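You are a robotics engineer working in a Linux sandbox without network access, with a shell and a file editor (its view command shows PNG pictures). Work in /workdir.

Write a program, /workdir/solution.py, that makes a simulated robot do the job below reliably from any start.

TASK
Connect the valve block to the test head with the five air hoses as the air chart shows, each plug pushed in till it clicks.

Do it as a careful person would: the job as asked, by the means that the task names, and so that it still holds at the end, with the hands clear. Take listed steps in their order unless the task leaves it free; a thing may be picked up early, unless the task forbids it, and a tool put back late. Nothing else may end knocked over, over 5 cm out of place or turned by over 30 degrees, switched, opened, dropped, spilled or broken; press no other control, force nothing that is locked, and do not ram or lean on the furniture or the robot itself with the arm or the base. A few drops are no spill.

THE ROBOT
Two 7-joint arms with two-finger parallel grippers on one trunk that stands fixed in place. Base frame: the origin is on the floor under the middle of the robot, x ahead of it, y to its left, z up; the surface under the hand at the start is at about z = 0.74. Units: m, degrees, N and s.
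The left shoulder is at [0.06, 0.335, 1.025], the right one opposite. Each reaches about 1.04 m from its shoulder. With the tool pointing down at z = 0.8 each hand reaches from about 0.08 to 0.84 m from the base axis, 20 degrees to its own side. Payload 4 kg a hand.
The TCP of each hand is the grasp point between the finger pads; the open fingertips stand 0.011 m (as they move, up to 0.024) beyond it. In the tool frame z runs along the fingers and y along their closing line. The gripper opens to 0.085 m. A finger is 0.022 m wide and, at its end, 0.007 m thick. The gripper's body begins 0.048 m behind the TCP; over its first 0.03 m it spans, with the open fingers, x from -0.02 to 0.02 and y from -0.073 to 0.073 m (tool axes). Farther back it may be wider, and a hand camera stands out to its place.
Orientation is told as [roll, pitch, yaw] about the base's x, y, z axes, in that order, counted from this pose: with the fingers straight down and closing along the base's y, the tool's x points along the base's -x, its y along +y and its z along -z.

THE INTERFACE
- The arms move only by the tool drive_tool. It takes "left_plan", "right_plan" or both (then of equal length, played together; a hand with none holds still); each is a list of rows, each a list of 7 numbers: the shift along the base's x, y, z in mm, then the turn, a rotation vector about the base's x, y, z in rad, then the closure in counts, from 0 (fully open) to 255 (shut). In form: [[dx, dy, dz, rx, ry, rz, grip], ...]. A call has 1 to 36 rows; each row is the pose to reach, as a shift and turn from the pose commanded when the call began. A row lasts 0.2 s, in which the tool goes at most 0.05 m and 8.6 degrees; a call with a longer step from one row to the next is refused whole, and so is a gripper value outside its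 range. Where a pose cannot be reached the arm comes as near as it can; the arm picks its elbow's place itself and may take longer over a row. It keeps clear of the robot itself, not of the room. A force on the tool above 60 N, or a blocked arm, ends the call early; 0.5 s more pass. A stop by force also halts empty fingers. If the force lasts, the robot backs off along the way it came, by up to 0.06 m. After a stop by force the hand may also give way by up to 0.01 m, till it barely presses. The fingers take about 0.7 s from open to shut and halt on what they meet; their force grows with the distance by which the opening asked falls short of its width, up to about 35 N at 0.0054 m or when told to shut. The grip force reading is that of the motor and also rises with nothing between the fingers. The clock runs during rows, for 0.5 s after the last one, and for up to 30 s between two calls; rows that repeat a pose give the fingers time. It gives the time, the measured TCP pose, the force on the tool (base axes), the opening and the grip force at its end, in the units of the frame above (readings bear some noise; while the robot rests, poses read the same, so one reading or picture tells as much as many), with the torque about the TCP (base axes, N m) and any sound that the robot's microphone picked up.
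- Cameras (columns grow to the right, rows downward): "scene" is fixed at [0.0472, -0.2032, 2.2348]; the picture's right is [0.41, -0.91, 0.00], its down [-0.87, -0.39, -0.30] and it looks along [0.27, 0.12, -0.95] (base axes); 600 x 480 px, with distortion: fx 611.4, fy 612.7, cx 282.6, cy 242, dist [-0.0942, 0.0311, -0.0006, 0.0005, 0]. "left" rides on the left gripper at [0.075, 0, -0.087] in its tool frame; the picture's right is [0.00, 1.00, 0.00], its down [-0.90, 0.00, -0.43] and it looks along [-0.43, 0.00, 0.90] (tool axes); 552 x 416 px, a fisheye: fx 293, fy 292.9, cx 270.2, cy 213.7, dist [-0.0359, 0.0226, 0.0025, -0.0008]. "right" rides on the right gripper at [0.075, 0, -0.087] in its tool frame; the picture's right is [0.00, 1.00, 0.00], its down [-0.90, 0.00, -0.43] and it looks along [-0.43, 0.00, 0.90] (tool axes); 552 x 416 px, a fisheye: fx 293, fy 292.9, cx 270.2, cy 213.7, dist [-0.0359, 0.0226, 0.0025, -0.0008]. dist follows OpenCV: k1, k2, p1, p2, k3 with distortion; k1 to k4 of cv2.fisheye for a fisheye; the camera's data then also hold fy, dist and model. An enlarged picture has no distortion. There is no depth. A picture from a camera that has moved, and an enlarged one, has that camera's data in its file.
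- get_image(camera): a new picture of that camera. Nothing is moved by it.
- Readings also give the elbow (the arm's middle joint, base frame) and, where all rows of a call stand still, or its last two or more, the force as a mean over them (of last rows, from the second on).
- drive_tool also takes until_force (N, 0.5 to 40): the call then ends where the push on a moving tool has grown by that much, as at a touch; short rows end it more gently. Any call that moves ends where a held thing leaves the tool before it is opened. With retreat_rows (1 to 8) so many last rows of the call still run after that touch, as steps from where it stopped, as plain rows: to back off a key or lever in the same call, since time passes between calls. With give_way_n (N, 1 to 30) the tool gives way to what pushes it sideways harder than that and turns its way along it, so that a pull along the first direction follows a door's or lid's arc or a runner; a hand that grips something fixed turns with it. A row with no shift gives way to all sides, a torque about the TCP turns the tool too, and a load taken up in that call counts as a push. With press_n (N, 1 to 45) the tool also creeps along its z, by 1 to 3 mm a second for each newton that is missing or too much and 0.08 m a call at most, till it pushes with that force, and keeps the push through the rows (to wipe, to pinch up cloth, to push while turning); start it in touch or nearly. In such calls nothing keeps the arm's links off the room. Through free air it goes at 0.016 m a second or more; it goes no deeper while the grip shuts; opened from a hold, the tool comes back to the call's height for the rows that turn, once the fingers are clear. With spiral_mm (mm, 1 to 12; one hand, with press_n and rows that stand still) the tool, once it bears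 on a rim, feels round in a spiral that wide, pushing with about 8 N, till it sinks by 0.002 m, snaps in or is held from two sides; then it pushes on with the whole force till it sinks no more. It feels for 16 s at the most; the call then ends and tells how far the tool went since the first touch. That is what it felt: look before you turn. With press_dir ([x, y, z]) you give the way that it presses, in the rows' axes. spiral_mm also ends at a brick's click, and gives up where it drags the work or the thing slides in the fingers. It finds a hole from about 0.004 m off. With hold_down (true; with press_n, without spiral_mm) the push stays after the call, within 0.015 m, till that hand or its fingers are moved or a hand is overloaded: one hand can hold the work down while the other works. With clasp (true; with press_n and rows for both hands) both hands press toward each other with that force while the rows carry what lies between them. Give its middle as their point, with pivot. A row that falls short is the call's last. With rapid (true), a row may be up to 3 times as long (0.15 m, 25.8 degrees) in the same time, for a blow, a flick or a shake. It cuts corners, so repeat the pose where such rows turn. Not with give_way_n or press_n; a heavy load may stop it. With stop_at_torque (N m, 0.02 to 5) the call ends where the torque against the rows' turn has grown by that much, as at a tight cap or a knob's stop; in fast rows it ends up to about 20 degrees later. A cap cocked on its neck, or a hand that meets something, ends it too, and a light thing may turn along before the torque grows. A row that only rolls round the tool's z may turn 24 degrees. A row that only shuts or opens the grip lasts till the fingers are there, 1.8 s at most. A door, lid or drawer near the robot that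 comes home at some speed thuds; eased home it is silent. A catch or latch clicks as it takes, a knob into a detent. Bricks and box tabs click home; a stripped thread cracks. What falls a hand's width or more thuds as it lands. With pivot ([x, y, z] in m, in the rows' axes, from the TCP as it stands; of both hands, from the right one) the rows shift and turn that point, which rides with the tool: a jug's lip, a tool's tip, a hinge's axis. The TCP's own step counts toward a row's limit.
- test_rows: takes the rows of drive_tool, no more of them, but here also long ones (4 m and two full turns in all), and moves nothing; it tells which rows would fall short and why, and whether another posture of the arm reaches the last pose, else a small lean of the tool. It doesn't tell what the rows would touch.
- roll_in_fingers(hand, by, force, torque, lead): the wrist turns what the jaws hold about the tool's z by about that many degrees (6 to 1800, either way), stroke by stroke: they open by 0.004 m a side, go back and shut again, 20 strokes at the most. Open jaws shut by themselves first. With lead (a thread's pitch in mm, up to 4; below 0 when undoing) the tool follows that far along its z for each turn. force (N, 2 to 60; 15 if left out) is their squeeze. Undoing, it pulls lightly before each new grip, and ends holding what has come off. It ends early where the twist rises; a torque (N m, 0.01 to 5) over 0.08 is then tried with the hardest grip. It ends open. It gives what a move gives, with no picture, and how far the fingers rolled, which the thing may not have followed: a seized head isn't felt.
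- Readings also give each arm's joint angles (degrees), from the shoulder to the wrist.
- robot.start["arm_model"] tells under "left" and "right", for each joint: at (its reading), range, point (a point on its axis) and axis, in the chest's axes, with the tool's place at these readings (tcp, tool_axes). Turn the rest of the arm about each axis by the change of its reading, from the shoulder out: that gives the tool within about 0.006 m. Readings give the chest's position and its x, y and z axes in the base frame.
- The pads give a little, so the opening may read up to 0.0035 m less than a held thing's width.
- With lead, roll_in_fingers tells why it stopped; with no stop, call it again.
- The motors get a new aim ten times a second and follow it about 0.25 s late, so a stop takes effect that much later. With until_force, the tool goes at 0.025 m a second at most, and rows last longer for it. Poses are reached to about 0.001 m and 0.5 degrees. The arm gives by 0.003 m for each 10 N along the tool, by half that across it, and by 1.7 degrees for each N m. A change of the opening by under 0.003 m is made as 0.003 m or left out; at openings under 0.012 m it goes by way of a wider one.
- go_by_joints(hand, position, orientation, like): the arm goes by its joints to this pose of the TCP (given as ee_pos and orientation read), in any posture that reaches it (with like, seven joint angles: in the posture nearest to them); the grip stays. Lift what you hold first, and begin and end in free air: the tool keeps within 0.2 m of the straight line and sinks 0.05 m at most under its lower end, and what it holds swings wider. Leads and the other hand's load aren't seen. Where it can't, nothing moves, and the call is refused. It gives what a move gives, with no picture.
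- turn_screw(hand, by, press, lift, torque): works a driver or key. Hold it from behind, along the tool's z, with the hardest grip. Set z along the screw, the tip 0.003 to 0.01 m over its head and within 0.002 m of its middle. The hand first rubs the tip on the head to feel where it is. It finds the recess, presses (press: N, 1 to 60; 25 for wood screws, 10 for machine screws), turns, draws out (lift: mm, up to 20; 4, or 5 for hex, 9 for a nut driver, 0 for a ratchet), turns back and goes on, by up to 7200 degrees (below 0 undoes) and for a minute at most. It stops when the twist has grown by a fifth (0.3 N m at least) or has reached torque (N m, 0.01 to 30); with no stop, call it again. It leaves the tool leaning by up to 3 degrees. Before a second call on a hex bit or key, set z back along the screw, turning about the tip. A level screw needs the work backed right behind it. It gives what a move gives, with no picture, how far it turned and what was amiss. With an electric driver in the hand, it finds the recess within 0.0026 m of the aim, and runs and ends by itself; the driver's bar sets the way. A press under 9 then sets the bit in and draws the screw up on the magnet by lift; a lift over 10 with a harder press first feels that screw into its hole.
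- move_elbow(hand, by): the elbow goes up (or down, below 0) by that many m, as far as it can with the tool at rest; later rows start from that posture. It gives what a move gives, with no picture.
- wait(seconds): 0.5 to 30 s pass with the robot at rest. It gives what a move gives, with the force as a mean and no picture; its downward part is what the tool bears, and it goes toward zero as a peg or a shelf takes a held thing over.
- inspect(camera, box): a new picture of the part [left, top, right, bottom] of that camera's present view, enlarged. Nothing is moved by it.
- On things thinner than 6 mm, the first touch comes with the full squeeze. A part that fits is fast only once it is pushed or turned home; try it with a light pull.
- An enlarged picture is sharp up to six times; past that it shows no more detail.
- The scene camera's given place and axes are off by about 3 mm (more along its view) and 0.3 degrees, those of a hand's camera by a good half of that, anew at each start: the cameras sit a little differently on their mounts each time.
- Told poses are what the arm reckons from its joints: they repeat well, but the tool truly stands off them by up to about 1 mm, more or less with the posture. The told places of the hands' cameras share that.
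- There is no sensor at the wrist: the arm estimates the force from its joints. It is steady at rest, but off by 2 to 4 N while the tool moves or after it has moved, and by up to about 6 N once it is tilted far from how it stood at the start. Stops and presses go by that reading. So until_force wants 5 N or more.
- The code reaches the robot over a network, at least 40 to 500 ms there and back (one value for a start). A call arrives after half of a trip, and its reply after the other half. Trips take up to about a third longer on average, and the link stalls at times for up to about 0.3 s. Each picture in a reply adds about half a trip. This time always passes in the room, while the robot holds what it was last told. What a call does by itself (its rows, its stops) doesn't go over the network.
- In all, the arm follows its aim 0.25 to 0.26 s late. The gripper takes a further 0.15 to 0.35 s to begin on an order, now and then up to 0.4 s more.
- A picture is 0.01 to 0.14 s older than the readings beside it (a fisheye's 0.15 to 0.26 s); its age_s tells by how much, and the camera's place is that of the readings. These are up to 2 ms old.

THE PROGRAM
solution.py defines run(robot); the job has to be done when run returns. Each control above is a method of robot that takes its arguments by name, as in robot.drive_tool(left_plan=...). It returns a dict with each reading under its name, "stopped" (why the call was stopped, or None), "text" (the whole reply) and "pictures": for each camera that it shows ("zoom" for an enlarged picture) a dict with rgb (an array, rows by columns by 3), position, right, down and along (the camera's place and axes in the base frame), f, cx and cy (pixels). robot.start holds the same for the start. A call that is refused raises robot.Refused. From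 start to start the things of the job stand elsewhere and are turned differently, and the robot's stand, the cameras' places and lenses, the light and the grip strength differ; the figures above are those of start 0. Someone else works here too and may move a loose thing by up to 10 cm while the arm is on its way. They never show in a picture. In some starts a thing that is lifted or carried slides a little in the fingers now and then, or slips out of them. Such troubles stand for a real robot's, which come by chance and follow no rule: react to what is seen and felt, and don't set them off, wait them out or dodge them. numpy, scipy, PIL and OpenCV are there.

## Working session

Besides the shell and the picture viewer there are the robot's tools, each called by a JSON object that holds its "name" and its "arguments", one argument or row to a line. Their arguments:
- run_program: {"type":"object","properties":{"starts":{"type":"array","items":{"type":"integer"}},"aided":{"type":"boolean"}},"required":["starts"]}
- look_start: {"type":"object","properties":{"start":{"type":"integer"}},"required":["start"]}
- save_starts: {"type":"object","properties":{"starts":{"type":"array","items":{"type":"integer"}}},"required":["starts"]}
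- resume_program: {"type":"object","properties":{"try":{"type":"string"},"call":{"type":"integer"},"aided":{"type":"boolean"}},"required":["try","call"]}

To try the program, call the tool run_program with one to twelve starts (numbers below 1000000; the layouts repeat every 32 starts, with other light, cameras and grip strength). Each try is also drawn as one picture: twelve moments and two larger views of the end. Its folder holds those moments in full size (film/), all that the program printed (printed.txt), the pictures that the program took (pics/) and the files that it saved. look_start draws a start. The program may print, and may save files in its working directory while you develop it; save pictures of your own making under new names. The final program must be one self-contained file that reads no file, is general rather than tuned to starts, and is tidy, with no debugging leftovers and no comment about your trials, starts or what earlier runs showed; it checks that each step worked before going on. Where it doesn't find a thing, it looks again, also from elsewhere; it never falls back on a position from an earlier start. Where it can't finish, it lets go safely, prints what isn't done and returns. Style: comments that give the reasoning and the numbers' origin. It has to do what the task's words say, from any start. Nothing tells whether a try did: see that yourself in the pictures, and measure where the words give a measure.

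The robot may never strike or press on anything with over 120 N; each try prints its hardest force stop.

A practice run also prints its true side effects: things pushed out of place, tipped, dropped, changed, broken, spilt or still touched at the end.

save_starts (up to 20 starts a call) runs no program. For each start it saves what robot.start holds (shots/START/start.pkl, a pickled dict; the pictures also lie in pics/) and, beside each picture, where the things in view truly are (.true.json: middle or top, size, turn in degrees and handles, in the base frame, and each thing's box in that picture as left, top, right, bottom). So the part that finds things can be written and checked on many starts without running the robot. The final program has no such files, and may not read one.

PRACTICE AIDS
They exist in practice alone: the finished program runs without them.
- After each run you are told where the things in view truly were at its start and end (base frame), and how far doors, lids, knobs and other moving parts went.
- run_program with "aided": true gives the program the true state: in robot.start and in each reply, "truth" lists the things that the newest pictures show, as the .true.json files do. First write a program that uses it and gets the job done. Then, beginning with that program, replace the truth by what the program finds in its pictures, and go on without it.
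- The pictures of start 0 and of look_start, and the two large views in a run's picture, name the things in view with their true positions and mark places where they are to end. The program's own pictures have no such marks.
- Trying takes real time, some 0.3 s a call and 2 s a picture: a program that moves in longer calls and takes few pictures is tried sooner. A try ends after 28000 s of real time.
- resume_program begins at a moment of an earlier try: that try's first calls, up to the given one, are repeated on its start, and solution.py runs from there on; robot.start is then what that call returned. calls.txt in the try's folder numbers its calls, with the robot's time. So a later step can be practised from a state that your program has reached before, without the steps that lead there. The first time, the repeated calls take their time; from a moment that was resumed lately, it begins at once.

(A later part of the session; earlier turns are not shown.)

```bash
cd /workdir && cat src/30_map.py src/35_plug.py
```

```text
# ======================================================================== the hoses on the bench

def colour_maps(rgb, bench):
    """For each hose colour, how surely (0 to 1) each pixel has it, given the bench's colour."""
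    rgb = rgb / bench
    hue, chroma = hue_and_chroma(rgb, 0.12)             # hoses 0.5 to 0.8, the bench below 0.1
    # The limits lie about half way between bench and hose, so that blur doesn't widen a hose.
    limits = {"red": 0.42, "yellow": 0.38, "green": 0.28, "blue": 0.35}
    maps = {name: ramp(chroma, 0.6 * half, 1.4 * half) * ramp(hue_gap(hue, name), 32, 18)
            for name, half in limits.items()}
    maps["white"] = ramp(rgb.min(-1), 1.08, 1.3) * ramp(chroma, 0.3, 0.2)
    return {name: m.astype(np.float32) for name, m in maps.items()}


def bench_colour(rgb, usable, window):
    """The bare bench's colour at each pixel: medians over a window wider than hoses and plugs."""
    typical = np.median(rgb[usable], 0)
    level = np.where(usable, (rgb / typical).mean(-1), 1.0)
    shrink = max(1, window // 15)
    small = np.clip(128 * level[::shrink, ::shrink], 0, 255).astype(np.uint8)
    smooth = cv2.GaussianBlur(cv2.medianBlur(small, 15).astype(np.float32), (0, 0), 1) / 128
    # Shadows must not make the lit bench beside them look white.
    return np.maximum(cv2.resize(smooth, level.shape[::-1]), 0.9)[..., None] * typical


def arc_lengths(curve):
    return np.r_[0, np.cumsum(np.linalg.norm(np.diff(curve, axis=0), axis=1))]


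def hanging_height(ahead):
    """How much higher than a lying hose a connected one is, this far ahead of the ports (below 0)."""
    return np.interp(-ahead, [0.04, 0.24], [PORT_HEIGHT - 0.006, 0.0])


class Plug:
    """A plug's place: the point on its axis where it is gripped, and where its tip points."""

    def __init__(self, point, yaw, pitch=0.0, score=1.0):
        self.point, self.yaw, self.pitch, self.score = np.array(point, float), float(yaw), float(pitch), score
        self.axis = heading(yaw, pitch)

    def at(self, from_tip):
        return self.point + np.multiply.outer(GRIP_AT - np.asarray(from_tip), self.axis)


class Hose:
    """A hose on the map: its curve, and at each end of that the loose plug or None."""

    def __init__(self, colour, curve, plugs):
        self.colour, self.curve, self.plugs = colour, curve, plugs


class BenchMap:
    """The bench from above, put together from the hand cameras' wide pictures."""

    STEP = 0.0015

    def __init__(self, views, rows, bench_z, seated, connected):
        self.z = bench_z + 0.006                        # between a hose's top and a plug's axis
        self.middle = np.mean([row.middle for row in rows.values()], 0)
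        self.origin = self.middle[:2] - [0.39, 0.63]
        cells = np.indices((int(0.51 / self.STEP), int(1.26 / self.STEP))).transpose(1, 2, 0)
        self.points = self.place(cells)
        self.maps = {name: np.zeros(cells.shape[:2], np.float32) for name in COLOURS}
        self.clutter = np.zeros(cells.shape[:2], bool)
        nearest = np.full(cells.shape[:2], np.inf)
        ahead = self.points[..., 0] - self.middle[0]
        # Connected hoses slope down from the ports, so they are mapped on such a slope as well.
        slope = self.points + hanging_height(ahead)[..., None] * UP
        loops_reach = (abs(slope[..., 1] - self.middle[1]) < 0.28) & (abs(ahead + 0.15) < 0.13)
        self.hanging = np.zeros(cells.shape[:2], bool)
        for view in views:
            free = self.clear_sight(view, rows, bench_z, seated)
            usable = view.sample(self.points, free) > 0.99
            rgb = view.sample(self.points)
            bench = bench_colour(rgb, usable & (ahead > -0.3), int(0.06 / self.STEP))
            maps = colour_maps(rgb, bench)
            # Wide patches that aren't bench (the chart, the bin) are no hoses.
            odd = (sum(maps.values()) > 0.4) | ((rgb / np.median(bench, (0, 1))).mean(-1) > 1.35)
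            disc = cv2.getStructuringElement(cv2.MORPH_ELLIPSE, (21, 21))
            wide = cv2.morphologyEx((odd & usable & (ahead > 0)).astype(np.uint8), cv2.MORPH_OPEN, disc)
            wide = cv2.dilate(wide, disc) > 0
            distance = np.linalg.norm(self.points - view.position, axis=-1)
            better = usable & (distance < nearest)
            nearest[better] = distance[better]
            self.clutter[better] = wide[better]
            for name in COLOURS:
                self.maps[name][better] = (maps[name] * ~wide)[better]
            raised = colour_maps(view.sample(slope), bench)
            hanging = sum(raised[name] for name in connected) * (view.sample(slope, free) > 0.99) > 0.5
            self.hanging[better] = (hanging & loops_reach)[better]
        self.seen = np.isfinite(nearest)

    def place(self, cells):
        flat = self.origin + np.asarray(cells) * self.STEP
        return np.concatenate([flat, np.full_like(flat[..., :1], self.z)], -1)

    def cell(self, points):
        cells = np.rint((np.asarray(points)[..., :2] - self.origin) / self.STEP).astype(int)
        return tuple(np.moveaxis(np.clip(cells, 0, np.array(self.clutter.shape) - 1), -1, 0))

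    def clear_sight(self, view, rows, bench_z, seated):
        """The pixels that aren't taken by the open fingers, the fixtures or seated plugs."""
        height, width = view.rgb.shape[:2]
        v, u = np.indices((height, width))
        free = (np.hypot(u - view.centre[0], v - view.centre[1]) < 280) & (v > 1) & (u > 1) & (u < width - 2)
        aside, below = abs(u - view.centre[0]), v - view.centre[1]
        free &= (below < 24) | ((aside < 72) & (below < 125)) | (aside > 145 + 1.3 * (below - 24))
        free = free.astype(np.uint8)
        low, high = PORT_HEIGHT - COUPLER_RADIUS, PORT_HEIGHT + COUPLER_RADIUS
        for hand, row in rows.items():
            boxes = [(0.0, near, far, half, 0.0, top) for near, far, half, top in row.boxes]
            boxes += [((2 - port) * PORT_PITCH, -0.036 if (hand, port) in seated else 0.0, COUPLER_LENGTH,
                       COUPLER_RADIUS, low, high) for port in range(5)]
            for aside, near, far, half, foot, top in boxes:
                corners = [row.middle + a * row.inward + b * row.leftward + (bench_z + c - row.middle[2]) * UP
                           for a in (near - 0.002, far) for b in aside + np.linspace(-half, half, 7)
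                           for c in (foot, top)]
                cv2.fillConvexPoly(free, cv2.convexHull(np.rint(view.project(corners)).astype(np.int32)), 0)
        return free.astype(np.float32)

    def others(self, colour):
        return np.max([m for name, m in self.maps.items() if name != colour], 0)

    def plug_candidates(self, colour):
        """Places where this colour has a sleeve's shape: a wide end on a thin line."""
        own = self.maps[colour]
        others = np.max([m for name, m in self.maps.items() if name not in (colour, "white")], 0)
        # A sleeve fills more of a 14 mm square than a hose does; try only the fullest places.
        mass = cv2.blur(own, (9, 9))
        cells = np.argwhere((mass > 0.4) & (mass > 0.8 * ndimage.maximum_filter(mass, 13)))
        cells = cells[np.argsort(-mass[tuple(cells.T)])[:1500]]
        points, yaws = self.place(cells), np.radians(np.arange(0, 360, 7.5))

        def mean(image, start, end, inner, outer, sides=(-1, 1)):
            along, across = np.meshgrid(GRIP_AT - np.arange(start, end, 0.003), np.outer(sides, [inner, outer]))
            shifts = np.multiply.outer(np.exp(1j * yaws), (along + 1j * across).ravel())
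            return image[self.cell(points[:, None, None, :2] + np.stack([shifts.real, shifts.imag], -1))].mean(-1)

        score = (np.minimum(*[mean(own, HEX_END + 0.002, SLEEVE_END, 0.004, 0.006, [side]) for side in (-1, 1)])
                 - 0.6 * mean(own, HEX_END, PLUG_END, 0.011, 0.014)
                 - 0.6 * mean(own, PLUG_END + 0.002, PLUG_END + 0.016, 0.0055, 0.008)
                 + 0.4 * mean(np.maximum(own, 0.5 * others), PLUG_END, PLUG_END + 0.025, 0.0, 0.001) - 0.4)
        # Ahead of the sleeve the colour ends; but steel may shine white.
        if colour == "white":
            score -= 0.5 * mean(own, 0.0, NIPPLE_END, 0.0045, 0.007) + 0.3 * mean(own, -0.012, -0.002, 0.0, 0.002)
        else:
            score -= 0.5 * mean(own, 0.007, HEX_END - 0.002, 0.002, 0.006)
        plugs = []
        for i in np.argsort(-score.max(1, initial=-1)):
            if score[i].max() < 0.15 or len(plugs) == 5:
                break
            if all(np.linalg.norm((points[i] - plug.point)[:2]) > 0.018 for plug in plugs):
                plugs.append(Plug(points[i] + 0.002 * UP, yaws[score[i].argmax()], score=score[i].max()))
        return plugs

    def trace(self, colour, port=None):
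        """The hose of this colour with those of its loose plugs that show; None if it isn't seen.

        It is the cheapest path over its own colour from plug to plug. Other hoses and unseen
        cells may hide it, so they cost less than bare bench. If one end sits in a port, the curve
        ends there.
        """
        own = self.maps[colour]
        support = np.maximum(cv2.GaussianBlur(own, (0, 0), 1.0), 0.3 * np.maximum(self.others(colour), ~self.seen))
        cost = 1 / (0.02 + support[::2, ::2] ** 2)
        index = np.arange(cost.size).reshape(cost.shape)
        pairs = [(index[:, 1:], index[:, :-1], 1.0), (index[1:], index[:-1], 1.0),
                 (index[1:, 1:], index[:-1, :-1], 1.414), (index[1:, :-1], index[:-1, 1:], 1.414)]
        a, b = (np.concatenate([pair[k].ravel() for pair in pairs]) for k in (0, 1))
        length = np.concatenate([np.full(pair[0].size, pair[2]) for pair in pairs])
        graph = sparse.csr_matrix((length * (cost.flat[a] + cost.flat[b]) / 2, (a, b)), (cost.size,) * 2)

        def node(point):
            return index[tuple(c // 2 for c in self.cell(point))]

        def curve_to(end, before):
            nodes = [end]
            while before[nodes[-1]] >= 0:
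                nodes.append(before[nodes[-1]])
            curve = self.place(2 * np.column_stack(np.unravel_index(nodes[::-1], cost.shape)))
            return np.vstack([curve[:1], ndimage.gaussian_filter1d(curve, 2, axis=0, mode="nearest")[1:-1], curve[-1:]])

        def leaves(plug, curve):
            return ramp(-unit(curve[min(8, len(curve) - 1)] - curve[0]) @ plug.axis, 0.0, 0.7)

        def far_ends(costs):
            """Some places on the colour, the farthest that it leads to first."""
            reached = np.flatnonzero((costs < 700) & (own[::2, ::2].ravel() > 0.6))
            return reached[np.argsort(-costs[reached])][::max(1, len(reached) // 12)]

        def paths_from(start):
            return csgraph.dijkstra(graph, False, start, True, limit=1500)

        plugs = self.plug_candidates(colour)
        starts = [(node(plug.at(PLUG_END)), plug, plugs[k + 1:]) for k, plug in enumerate(plugs)]
        if port is not None:
            # Seen from the robot's side, the raised hose behind a seated plug lies over this cell.
            starts = [(node(port - [0.02, 0, 0]), None, plugs)]
        elif not plugs or plugs[0].score < 0.6:
            parts, _ = ndimage.label(own[::2, ::2] > 0.6, np.ones((3, 3)))
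            if parts.any():
                inside = np.flatnonzero(parts == 1 + np.bincount(parts.ravel())[1:].argmax())[0]
                starts.append((far_ends(paths_from(inside)[0])[0], None, []))
        best, best_score = None, 0.0
        for start, plug, partners in starts:
            costs, before = paths_from(start)
            for end, other in [(node(p.at(PLUG_END)), p) for p in partners] + [(e, None) for e in far_ends(costs)]:
                curve = curve_to(end, before)
                if len(curve) < 15:
                    continue
                excess = abs(arc_lengths(curve)[-1] - HOSE_LENGTH)
                gaps = np.mean(support[self.cell(curve)] < 0.2) * len(curve) * 2 * self.STEP
                score = 0.5 - (10 if port is None else 4) * gaps + (plug.score * leaves(plug, curve) if plug else 0)
                if other is None:
                    score -= excess
                else:
                    score += other.score * leaves(other, curve[::-1]) - 10 * max(excess - (0.025 if plug else 0.06), 0)
                if score > best_score:
                    best, best_score = Hose(colour, curve, [plug, other]), score
        return best if best is None or port is None else Hose(colour, best.curve[::-1], best.plugs[::-1])

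    def lies_under(self, lower, upper):
        """Whether the first hose's colour gives way to the second's where their curves meet."""
        def with_plugs(hose):
            return np.vstack([hose.curve] + [p.at(np.arange(HEX_END, PLUG_END, 0.003)) for p in hose.plugs if p])

        a, b = with_plugs(lower), with_plugs(upper)
        gaps = np.linalg.norm(a[:, None, :2] - b[:, :2], axis=-1)
        if gaps.min() > 0.0035:
            return False
        hidden = 1 - self.maps[lower.colour][self.cell(a[gaps.min(1) < 0.008])]
        whole = 1 - self.maps[upper.colour][self.cell(b[gaps.min(0) < 0.008])]
        return hidden.sum() > whole.sum() + 0.5


# ======================================================================== a plug from close by

def paint(view, colour):
    """How strongly each pixel has this colour. It mixes linearly, so its edges lie true."""
    rgb = cv2.GaussianBlur(view.rgb, (0, 0), 1.5)
    hue, chroma = hue_and_chroma(rgb, 0.0001)
    strength = chroma * rgb.max(-1)
    if colour == "white":
        # The root lifts the white sleeve's dim sides above their shadow.
        return (10 * np.sqrt(np.maximum(rgb.min(-1) - strength, 0.75 * np.median(rgb)))).astype(np.float32)
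    return (strength * ramp(hue_gap(hue, colour), 45, 20)).astype(np.float32)


def plug_points(pose, shape):
    """Points given as (from the tip, leftward, up) on a plug with pose (x, y, z, yaw, pitch)."""
    yaw, pitch = pose[3:]
    axes = np.array([-heading(yaw, pitch), heading(yaw + np.pi / 2), heading(yaw, pitch + np.pi / 2)])
    return pose[:3] + (shape - [GRIP_AT, 0, 0]) @ axes


def sleeve_outline(view, pose, colour):
    """Points of the sleeve (plug frame) on its outline in this picture, and the outward normals."""
    turn = np.linspace(0, 2 * np.pi, 40, endpoint=False)
    shape = np.vstack([np.column_stack([np.full(40, s), r * np.cos(turn), r * np.sin(turn)]) for s, r in
                       ((HEX_END, 0.007), (HEX_END + 0.001, SLEEVE_RADIUS), (SLEEVE_END, SLEEVE_RADIUS),
                        (PLUG_END, TAPER_RADIUS))])
    pixels = view.project(plug_points(pose, shape))
    ring = cv2.convexHull(pixels.astype(np.float32), returnPoints=False).ravel()
    ring = np.r_[ring, ring[0]]
    run = arc_lengths(pixels[ring])
    at = (np.arange(100) + 0.5) / 100 * run[-1]
    points = np.column_stack([np.interp(at, run, shape[ring, k]) for k in range(3)])
    normals = unit(np.diff(pixels[ring], axis=0))[np.searchsorted(run, at) - 1] @ [[0, -1], [1, 0]]
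    normals *= np.sign(np.sum(normals * (view.project(plug_points(pose, points)) - pixels.mean(0))))
    # The colour goes on where the hose leaves the sleeve, and white goes on in the steel hex.
    keep = (points[:, 0] < SLEEVE_END + 0.001) | (abs(points[:, 1]) > HOSE_RADIUS + 0.0003)
    if colour == "white":
        keep &= points[:, 0] > HEX_END + 0.002
    return points[keep], normals[keep]


def fit_plug(views, colour, guess, spread, search):
    """Fits the sleeve's outline to enlarged pictures; the score is the share that lies on edges.

    spread tells how far (x, y, z, yaw, pitch) may be off the guess; search lists rough offsets to try.
    """
    images = [paint(view, colour) for view in views]
    start = np.r_[guess.point, guess.yaw, guess.pitch]
    scales = [view.focal[0] / np.linalg.norm(guess.point - view.position) for view in views]

    def across(k, pose, outline, steps):
        pixels = views[k].project(plug_points(pose, outline[0]))
        lines = (pixels[:, None] + scales[k] * steps[:, None] * outline[1][:, None]).astype(np.float32)
        return pixels, cv2.remap(images[k], lines[..., 0], lines[..., 1], cv2.INTER_LINEAR, None, cv2.BORDER_REPLICATE)

    outline = sleeve_outline(views[-1], start, colour)
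    steps = np.array([-0.003, -0.0015, 0.0015, 0.003])
    pose = max((start + offset for offset in search),
               key=lambda p: (across(-1, p, outline, steps)[1] @ [1, 1, -1, -1]).sum())
    for reach in (0.003, 0.002, 0.001, 0.001):
        steps, edges, total = np.arange(-reach, reach, 0.0001), [], 0
        for k, view in enumerate(views):
            outline = sleeve_outline(view, pose, colour)
            pixels, profiles = across(k, pose, outline, steps)
            fall = -ndimage.gaussian_filter1d(profiles, 2, order=1, mode="nearest")
            # A true edge loses a good part of the sleeve's colour within half a millimetre.
            contrast = np.median(across(k, pose, outline, np.array([-0.003, 0.003]))[1] @ [1, -1])
            found = fall.max(1) > max(0.02 * contrast, 0.4)
            # The sleeve's facets make edges too: take the outermost of the strong ones.
            strong = (fall > 0.5 * fall.max(1, keepdims=True)) & (fall == ndimage.maximum_filter1d(fall, 5))
            last = np.where(strong, steps, -1).max(1, keepdims=True)
            offsets = np.array([peak_at(line, steps) for line in (fall * (steps > last - 0.00025))[found]])
            points, normals = (part[found] for part in outline)
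            edges.append((points, normals, pixels[found] + scales[k] * offsets[:, None] * normals))
            total += len(found)

        def misses(p):
            return np.concatenate([np.sum((view.project(plug_points(p, points)) - pixels) * normals, 1) / scale
                                   for view, scale, (points, normals, pixels) in zip(views, scales, edges)])

        # Edge errors of 0.15 mm are usual, but neighbouring points share theirs; stray edges count less.
        pose = optimize.least_squares(lambda p: np.r_[np.arcsinh(misses(p) / 0.0003), (p - start) / spread], pose,
                                      x_scale=spread).x
    return Plug(pose[:3], *pose[3:], score=np.sum(abs(misses(pose)) < 0.0004) / total)


def grid(*ranges):
    return np.stack(np.meshgrid(*ranges, indexing="ij"), -1).reshape(-1, len(ranges))


def fit_lying_plug(views, colour, guess):
    """A plug on the bench, or on a hose there, up to 12 mm and 15 degrees off the guess."""
    shifts = np.arange(-0.012, 0.0121, 0.002)
    return fit_plug(views, colour, guess, np.array([0.01, 0.01, 0.0003, 0.3, 0.01]),
                    grid(shifts, shifts, [0.0], np.radians([-15, -7.5, 0, 7.5, 15]), [0.0]))


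def fit_seated_plug(view, colour, guess):
    """A plug in a port: it may stand out by up to its nipple's length, and has 2 degrees of play."""
    search = np.outer(np.arange(-NIPPLE_END, 0.002, 0.001), [*guess.axis, 0.0, 0.0])
    return fit_plug([view], colour, guess, np.array([0.01, 0.001, 0.0002, 0.04, 0.01]), search)


def fit_held_plug(view, colour, guess):
    """A plug between the pads, seen from behind with its nipple in front of a coupler.

    The sleeve's width tells its distance, and then its length from rear rim to tip tells its tilt,
    to about a degree. The score is the contrast at its flanks or at its tip, whichever is fainter.
    """
    def ring(from_tip, radius, degrees):
        """Points on both sides of the plug at these angles from its top, and the outward directions."""
        from_tip, radius, turn = (np.tile(v, 2) for v in np.broadcast_arrays(from_tip, radius, np.radians(degrees)))
        outward = np.column_stack([0 * turn, np.sin(turn) * np.repeat([1, -1], len(turn) // 2), np.cos(turn)])
        return radius[:, None] * outward + np.outer(from_tip - GRIP_AT, [1, 0, 0]), outward

    rgb = cv2.GaussianBlur(view.rgb, (0, 0), 1.2)
    bench = np.median(rgb[:len(rgb) // 6], (0, 1))
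    # In the pads' shade a white sleeve is hardly brighter than the bench.
    sleeve = 0.75 * ramp((rgb / bench).min(-1), 0.9, 1.4) if colour == "white" else colour_maps(rgb, bench)[colour] / 2
    taper = np.array([0, 0, 0, 0, 1, 2, 3]) / 6
    # Each image falls outward: the colour against the bench, the sleeve's dark flanks against the
    # pads, the steel against the brass. The twelve-sided sleeve looks 0.2 mm slimmer than a round one.
    edges = [(sleeve, *ring(PLUG_END - taper * (PLUG_END - SLEEVE_END),
                            TAPER_RADIUS + taper * (SLEEVE_RADIUS - TAPER_RADIUS), [135, 127, 120] + [110] * 4)),
             (-np.log(rgb.mean(-1) + 10), *ring(np.linspace(0.027, 0.039, 7), SLEEVE_RADIUS - 0.0002, 90)),
             (-brassiness(rgb), *ring(CHAMFER, NIPPLE_RADIUS, np.linspace(5, 75, 7)))]
    # A pose is counted in these steps: along the plug, aside, away from the camera, yaw and pitch.
    steps = np.zeros((5, 5))
    steps[:2, :3] = 0.0005 * heading(guess.yaw), 0.0005 * heading(guess.yaw + np.pi / 2)
    steps[2, :3] = 0.002 * unit(guess.point - view.position)
    steps[3:, 3:] = np.diag(np.radians([0.5, 1.5]))

    def poses(offsets):
        return np.r_[guess.point, guess.yaw, guess.pitch] + offsets @ steps

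    def contrasts(offsets, reach):
        places, (yaw, pitch) = poses(offsets)[:, None, :3], poses(offsets)[:, 3:].T
        axes = np.array([-heading(yaw, pitch), heading(yaw + np.pi / 2, 0 * yaw),
                         heading(yaw, pitch + np.pi / 2)]).transpose(2, 0, 1)
        sides = [[view.sample(places + (points + side * outward) @ axes, image.astype(np.float32))
                  for side in (-reach, reach)] for image, points, outward in edges]
        return np.array([np.tanh((inner - outer) / 0.6).mean(1) for inner, outer in sides])

    def best_of(offsets, reach):
        fits = np.concatenate([contrasts(part, reach).sum(0) for part in np.array_split(offsets, 8)])
        return offsets[(fits - 0.003 * np.sum((offsets / [8, 1, 2, 3, 8]) ** 2, 1)).argmax()]

    best = best_of(grid(np.arange(-20, 21), [-1, 0, 1], np.arange(-6, 5), [0], np.arange(-12, 25)), 0.0006)
    for size in (0.5, 0.5, 0.25, 0.25, 0.125):
        best = best_of(best + size * grid(*[np.arange(-2, 3)] * 5), 0.0003)
    pose = poses(best)
    return Plug(pose[:3], *pose[3:], score=contrasts(best[None], 0.0003)[1:].min())


def held_colour(view):
    """The colour of the hose that comes out from between the pads on the camera's side."""
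    rgb = cv2.GaussianBlur(view.rgb, (0, 0), 1.2)
    maps = colour_maps(rgb, np.median(rgb[:len(rgb) // 6], (0, 1)))
    line = view.from_tool(grid(np.linspace(0.0, 0.016, 17), [0.0], [FINGERTIP - HOSE_RADIUS - 0.002]))
    return max(COLOURS, key=lambda colour: view.sample(line[None], maps[colour]).mean())
```

```bash
cd /workdir && sed -n 1,270p src/40_plan.py
```

```text
# ======================================================================== where the hands may grip

GRIP_OPENING = 0.024                            # 4 mm to spare on each side of a sleeve
HOSE_OPENING = 0.017
MOST_LEAN = np.radians(13)                      # with more, the upper pad misses a sleeve's middle
PAD_HALF, FINGER_THICKNESS = 0.011, 0.007
# The nearly shut gripper in slices: height above the fingertips, reach toward the plug's tip,
# reach toward the hose (where the camera stands out), half width.
SLICES = [(0.0, 0.011, 0.011, 0.019), (0.03, 0.011, 0.011, 0.021), (0.041, 0.02, 0.02, 0.033),
          (0.051, 0.02, 0.02, 0.043), (0.072, 0.02, 0.02, 0.06), (0.093, 0.02, 0.02, 0.066),
          (0.099, -0.055, 0.098, 0.023), (0.112, 0.038, 0.038, 0.04), (0.16, 0.047, 0.1, 0.05),
          (0.22, 0.05, 0.05, 0.05)]
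# Points on a plug's nipple and hex, from where it is gripped.
STEEL = np.vstack([grid(GRIP_AT - np.arange(0.0, NIPPLE_END, 0.001), 0.001 * np.arange(-3, 4)),
                   grid(GRIP_AT - np.arange(NIPPLE_END, HEX_END, 0.001), 0.001 * np.arange(-6, 7))])
# The bench that is free for laying plugs down, from the middle between the two rows of ports.
FRONT_EDGE, FRONT_LIMIT, SIDE_LIMIT = -0.31, -0.285, 0.56


def outline(height, ahead, behind, half):
    """Points round a slice, so close together that no fixture's corner gets in between them."""
    along, across = (np.linspace(low, high, 2 + int((high - low) / 0.015))
                     for low, high in ((-behind, ahead), (-half, half)))
    return np.vstack([grid(along[[0, -1]], across, [height]), grid(along[1:-1], across[[0, -1]], [height])])


GRIPPER = np.vstack([outline(*part) for part in SLICES])


def placed(shape, points, yaws):
    """A shape given as (ahead, leftward[, up]), set at each of the points with each one's yaw."""
    flat = np.multiply.outer(np.exp(1j * np.asarray(yaws)), shape[:, 0] + 1j * shape[:, 1])
    up = shape[:, 2] if shape.shape[1] > 2 else 0.0
    return np.asarray(points)[..., None, :] + np.stack([flat.real, flat.imag, 0 * flat.real + up], -1)


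def fixture_gap(rows, seated, points):
    """Distance of points from the fixtures, their couplers and the seated plugs."""
    gap = np.inf
    for hand, row in rows.items():
        local = row.local(points)
        boxes = [(near, far, 0.0, half, -PORT_HEIGHT, top - PORT_HEIGHT) for near, far, half, top in row.boxes]
        boxes += [(0.0, COUPLER_LENGTH, 0.0, 2 * PORT_PITCH + COUPLER_RADIUS, -COUPLER_RADIUS, COUPLER_RADIUS)]
        boxes += [(-0.045, 0.0, (2 - port) * PORT_PITCH, SLEEVE_RADIUS, -SLEEVE_RADIUS, SLEEVE_RADIUS)
                  for side, port in seated if side == hand]
        for near, far, aside, half, low, high in boxes:
            outside = np.maximum([near, aside - half, low] - local, local - [far, aside + half, high])
            gap = np.minimum(gap, np.linalg.norm(np.maximum(outside, 0), axis=-1))
    return gap


def wrist_room(hand, points, yaws, lean):
    """How far the wrist stays outside the elbow's limit with the fingertips at these points."""
    up = placed(np.array([[0.0, -np.sin(lean), np.cos(lean)]]), np.zeros(3), yaws)[..., 0, :]
    return np.linalg.norm(points + (FINGERTIP + WRIST) * up - SHOULDER * [1, SIDE[hand], 1], axis=-1) - NEAREST


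def outward(hand, yaws):
    """Degrees by which that wrist must turn outward to get to these yaws; it has -20 to 284."""
    return np.degrees(SIDE[hand] * Arms.wrist_yaw(hand, yaws))


def least_lean(hand, point, yaw):
    """The roll about a plug's axis that lets the hand reach it close to its shoulder; None if none does."""
    leans = sorted(np.linspace(-MOST_LEAN, MOST_LEAN, 27), key=abs)
    return next((lean for lean in leans if wrist_room(hand, point, yaw, lean) > 0), None)


def way_in(view, plug, colours, rows, seated):
    """How the fingers get to a plug that is seen from straight above, among hoses of these colours.

    None if they can come down open; else the nearest offset at which they pass when shut.
    """
    rgb = cv2.GaussianBlur(view.rgb, (0, 0), 1.5)
    maps = colour_maps(rgb, np.median(rgb, (0, 1)))
    hoses = sum((maps[colour] for colour in colours), np.zeros(rgb.shape[:2], np.float32))

    def blocked(offsets, half_width):
        shape = grid(np.linspace(-PAD_HALF - 0.002, PAD_HALF + 0.002, 9), np.linspace(-half_width, half_width, 13))
        points = placed(shape, plug.point + offsets, np.full(len(offsets), plug.yaw))
        ahead = points[..., :1] - rows["left"].middle[0]
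        return (view.sample(points + hanging_height(ahead) * UP, hoses) > 0.5).mean(-1)

    if blocked(np.zeros((1, 3)), GRIP_OPENING / 2 + FINGER_THICKNESS)[0] < 0.02:
        return None
    offsets = grid(*[np.arange(-0.033, 0.034, 0.003)] * 2, [0.0])
    gaps = fixture_gap(rows, seated, placed(GRIPPER, plug.point + offsets + 0.01 * UP, np.full(len(offsets), plug.yaw)))
    costs = np.linalg.norm(offsets, axis=-1) + blocked(offsets, FINGER_THICKNESS + 0.003) + (gaps.min(-1) < 0.003)
    return offsets[costs.argmin()]


def hanging_curve(first, second):
    """About where a hose lies once it joins these two ports: a Bezier loop of its length."""
    t = np.linspace(0, 1, 150)[:, None]
    a, b = (port - [PLUG_END - NIPPLE_END, 0, 0] for port in (first, second))

    def loop(depth):
        return a + (b - a) * t * t * (3 - 2 * t) - 3 * t * (1 - t) * [depth, 0, 0]

    return loop(min(np.arange(0.05, 0.35, 0.005), key=lambda d: abs(arc_lengths(loop(d))[-1] - HOSE_LENGTH)))


# ======================================================================== how a hose follows a hand

# A hose with its plugs is taken as a springy chain that rubs on the bench; places are x + iy.
# Its stiffness (m^2) and friction (per m, and where it touches another hose), in units of a plug's
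# friction, match the shapes that such a hose takes when it is dragged.
LINKS, STIFFNESS, HOSE_FRICTION, CROSSING_FRICTION = 14, 0.03, 6.0, 0.4
RAISED = 0.15                                   # this much on each side of a lifting hand rubs less
GUIDED = 10.0                                   # among connected hoses it slides along, but hardly sideways
MOST_BEND = np.radians(40)                      # from link to link; a much sharper bend leaves a kink
LOW_LIFT, HIGH_LIFT = 0.025, 0.065              # over loose hoses, and over connected ones
END = {"left": 0, "right": -1}


def flat(points):
    return np.asarray(points)[..., 0] + 1j * np.asarray(points)[..., 1]


def settle(chains, friction, fenced, held=(), places=None):
    """Where the chains come to rest when their held nodes go to these places.

    It is the least sum of bending energy and friction work, found by reweighted least squares.
    """
    lengths, aims = abs(np.diff(chains)), chains.copy()
    aims[:, held] = places
    ways = np.exp(1j * np.angle(np.gradient(chains, axis=-1)))[..., None]
    sideways = np.where(fenced, GUIDED, 1.0)[..., None]

    def effort(slides):
        return (slides / ways).real + 1j * sideways * (slides / ways).imag

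    state = np.column_stack([chains[:, 0].real, chains[:, 0].imag, np.unwrap(np.angle(np.diff(chains)))])
    bends = np.diff(np.eye(LINKS + 2)[2:], axis=0)
    spring, behind = STIFFNESS / lengths.mean() * bends.T @ bends, np.tri(LINKS + 1, LINKS, -1)
    for creep in (0.01, 0.004, 0.002, 0.001, 0.0005, None):
        links = lengths * np.exp(1j * state[:, 2:])
        nodes = flat(state)[:, None] + links @ behind.T
        if creep is None:
            return nodes
        slides = effort((nodes - aims)[..., None])
        weights = friction[:, None] / np.maximum(abs(slides), creep)
        weights[:, held] = 1e5
        slopes = effort(np.concatenate([np.broadcast_to([1, 1j], (*nodes.shape, 2)), 1j * links[:, None] * behind], -1))
        weighted = (slopes.conj() * weights).transpose(0, 2, 1)
        pull = (weighted @ slides).real + (state @ spring)[..., None]
        state = state - np.linalg.solve((weighted @ slopes).real + spring, pull)[..., 0]


def sprung(chains, link):
    """The chains lying straight on from that link."""
    return chains[..., [link]] + (np.arange(LINKS + 1) - link) * np.diff(chains)[..., [link]]


def sharpest(chains):
    return abs(np.diff(np.unwrap(np.angle(np.diff(chains))))).max(-1)


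def beside(chains, points):
    """For each chain and point: the signed distance (NaN beyond the ends), and the nearest node."""
    nearest = abs(points[:, None] - chains[:, None]).argmin(-1)
    way = np.take_along_axis(np.gradient(chains, axis=-1), nearest, -1)
    local = (points - np.take_along_axis(chains, nearest, -1)) / way * abs(way)
    beyond = ((nearest == 0) & (local.real < -0.03)) | ((nearest == LINKS) & (local.real > 0.03))
    return np.where(beyond, np.nan, local.imag), nearest


# ======================================================================== what to do next

Grip = namedtuple("Grip", "cost hand point yaw lean opening")
Shift = namedtuple("Shift", "gain colour grip move turn lift")


def lacking(room, doubt):
    """How likely (0 to 1) there is no room, when it is known to within this doubt."""
    return ramp(room, doubt, -0.5 * doubt)


class Layout:
    """One survey of the bench, what is in the way there, and what would clear it.

    A connected hose hangs as a loop that fences in what lies under it, so plugs that are hard to
    get at are best moved before that. The measure is 'trouble': about 1 for each plug that can't
    be taken at its turn, in the best order of connecting.
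    """

    def __init__(self, bench, rows, chart, seated, missed):
        self.bench, self.rows, self.seated = bench, rows, seated
        # Where a grip on a plug has failed twice, something is in the way that the map doesn't show.
        self.shunned = [a for a, b in combinations(missed, 2) if abs(a - b) < 0.015]
        self.floor = bench.z - 0.006
        self.loops, self.hoses, self.plugs, self.chains, self.unseen, self.connected = {}, {}, {}, {}, [], []
        for colour, ports in chart.items():
            places = {hand: rows[hand].ports[ports[hand]] for hand in HANDS}
            self.loops[colour] = hanging_curve(*places.values())
            fixed = {hand: place for hand, place in places.items() if (hand, ports[hand]) in seated}
            if len(fixed) == 2:
                self.connected.append(colour)
            elif hose := bench.trace(colour, *fixed.values()):
                self.add(hose, fixed)
            else:
                self.unseen.append(colour)
        self.loose = list(self.hoses)
        self.rooms = {colour: self.distances(self.covered(colour)) for colour in self.loose}
        self.hanging_room = self.distances(bench.hanging | (sum(bench.maps[c] for c in self.unseen) > 0.5))
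        self.free = {colour: np.min([self.hanging_room, *(self.rooms[c] for c in self.loose if c != colour)], 0)
                     for colour in self.loose}
        self.clutter_room = self.distances(bench.clutter)
        self.fence = np.maximum.accumulate(bench.hanging, 0)        # all between the loops and the ports
        self.under = {(a, b): a != b and bench.lies_under(self.hoses[a], self.hoses[b])
                      for a in self.loose for b in self.loose}
        self.orders = np.array(list(permutations(range(len(self.loose)))))
        self.costs = np.zeros((len(self.loose),) * 2)
        for k, colour in enumerate(self.loose):
            self.costs[k], self.costs[:, k] = (c[0] for c in self.costs_of(colour, self.chains[colour][None], 0.0))

    def add(self, hose, fixed):
        """Notes a traced hose, whose seated end (if any) is its last, from its left end to its right."""
        if "left" in fixed or (not fixed and hose.curve[-1, 1] > hose.curve[0, 1]):
            hose = Hose(hose.colour, hose.curve[::-1], hose.plugs[::-1])
        plugs = {hand: hose.plugs[END[hand]] for hand in HANDS if hand not in fixed}
        ends = {hand: flat(place) - (GRIP_AT - NIPPLE_END) for hand, place in fixed.items()}
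        hidden = max(HOSE_LENGTH - arc_lengths(hose.curve)[-1], 0) / max(list(plugs.values()).count(None), 1)
        for hand, plug in plugs.items():
            # A hidden plug lies straight on from where its hose is last seen.
            curve = hose.curve[::int(SIDE[hand])]
            beyond = curve[0] + (hidden + PLUG_END - GRIP_AT) * unit(curve[0] - curve[10])
            ends[hand] = flat(plug.point if plug else beyond)
        line = np.r_[ends["left"], flat(hose.curve), ends["right"]]
        run = np.r_[0, np.cumsum(abs(np.diff(line)))]
        self.chains[hose.colour] = np.interp(np.linspace(0, run[-1], LINKS + 1), run, line)
        self.hoses[hose.colour], self.plugs[hose.colour] = hose, plugs

    # ---- room for the hands ----

    def covered(self, colour):
        """The cells that this hose takes, with its plugs' steel ends, which have no colour."""
        taken = self.bench.maps[colour] > 0.5
        for plug in filter(None, self.plugs[colour].values()):
            taken[self.bench.cell(placed(STEEL, plug.point, plug.yaw))] = True
        return taken

    def distances(self, taken):
        """Each cell's distance from those that are taken, or from the map's far edge."""
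        return ndimage.distance_transform_edt(np.pad(~taken[:-1], ((0, 1), (0, 0)))) * self.bench.STEP

    def on_bench(self, places):
        return np.stack([np.real(places), np.imag(places), np.full(np.shape(places), self.floor)], -1)

    def fenced(self, places):
        return self.fence[self.bench.cell(self.on_bench(places))]

    def finger_room(self, distances, places, yaws, opening=GRIP_OPENING):
        """Least distance (by that map) from where the fingers come down and close, less a millimetre."""
        inner = SLEEVE_RADIUS if opening == GRIP_OPENING else HOSE_RADIUS
        across = np.linspace(inner + 0.002, opening / 2 + FINGER_THICKNESS, 4)
        shape = grid(np.linspace(-PAD_HALF, PAD_HALF, 5), np.r_[-across, across])
        distances = distances[self.bench.cell(placed(shape, self.on_bench(places), yaws))]
        # Below zero it counts how much of the footprint is taken, to tell bad from worse.
        return distances.min(-1) - 0.001 - 0.01 * np.mean(distances == 0, -1)

    def body_room(self, places, yaws):
        """Least distance, less 4 mm, of the gripper from fixtures and other bulky things."""
        points = self.on_bench(places)
        gap = fixture_gap(self.rows, self.seated, placed(GRIPPER, points, yaws)).min(-1)
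        behind = self.bench.middle[0] + 0.02 - points[..., 0]       # chart and bin stand behind the ports
        return np.minimum(np.minimum(gap, behind), self.clutter_room[self.bench.cell(points)] - 0.05) - 0.004
```

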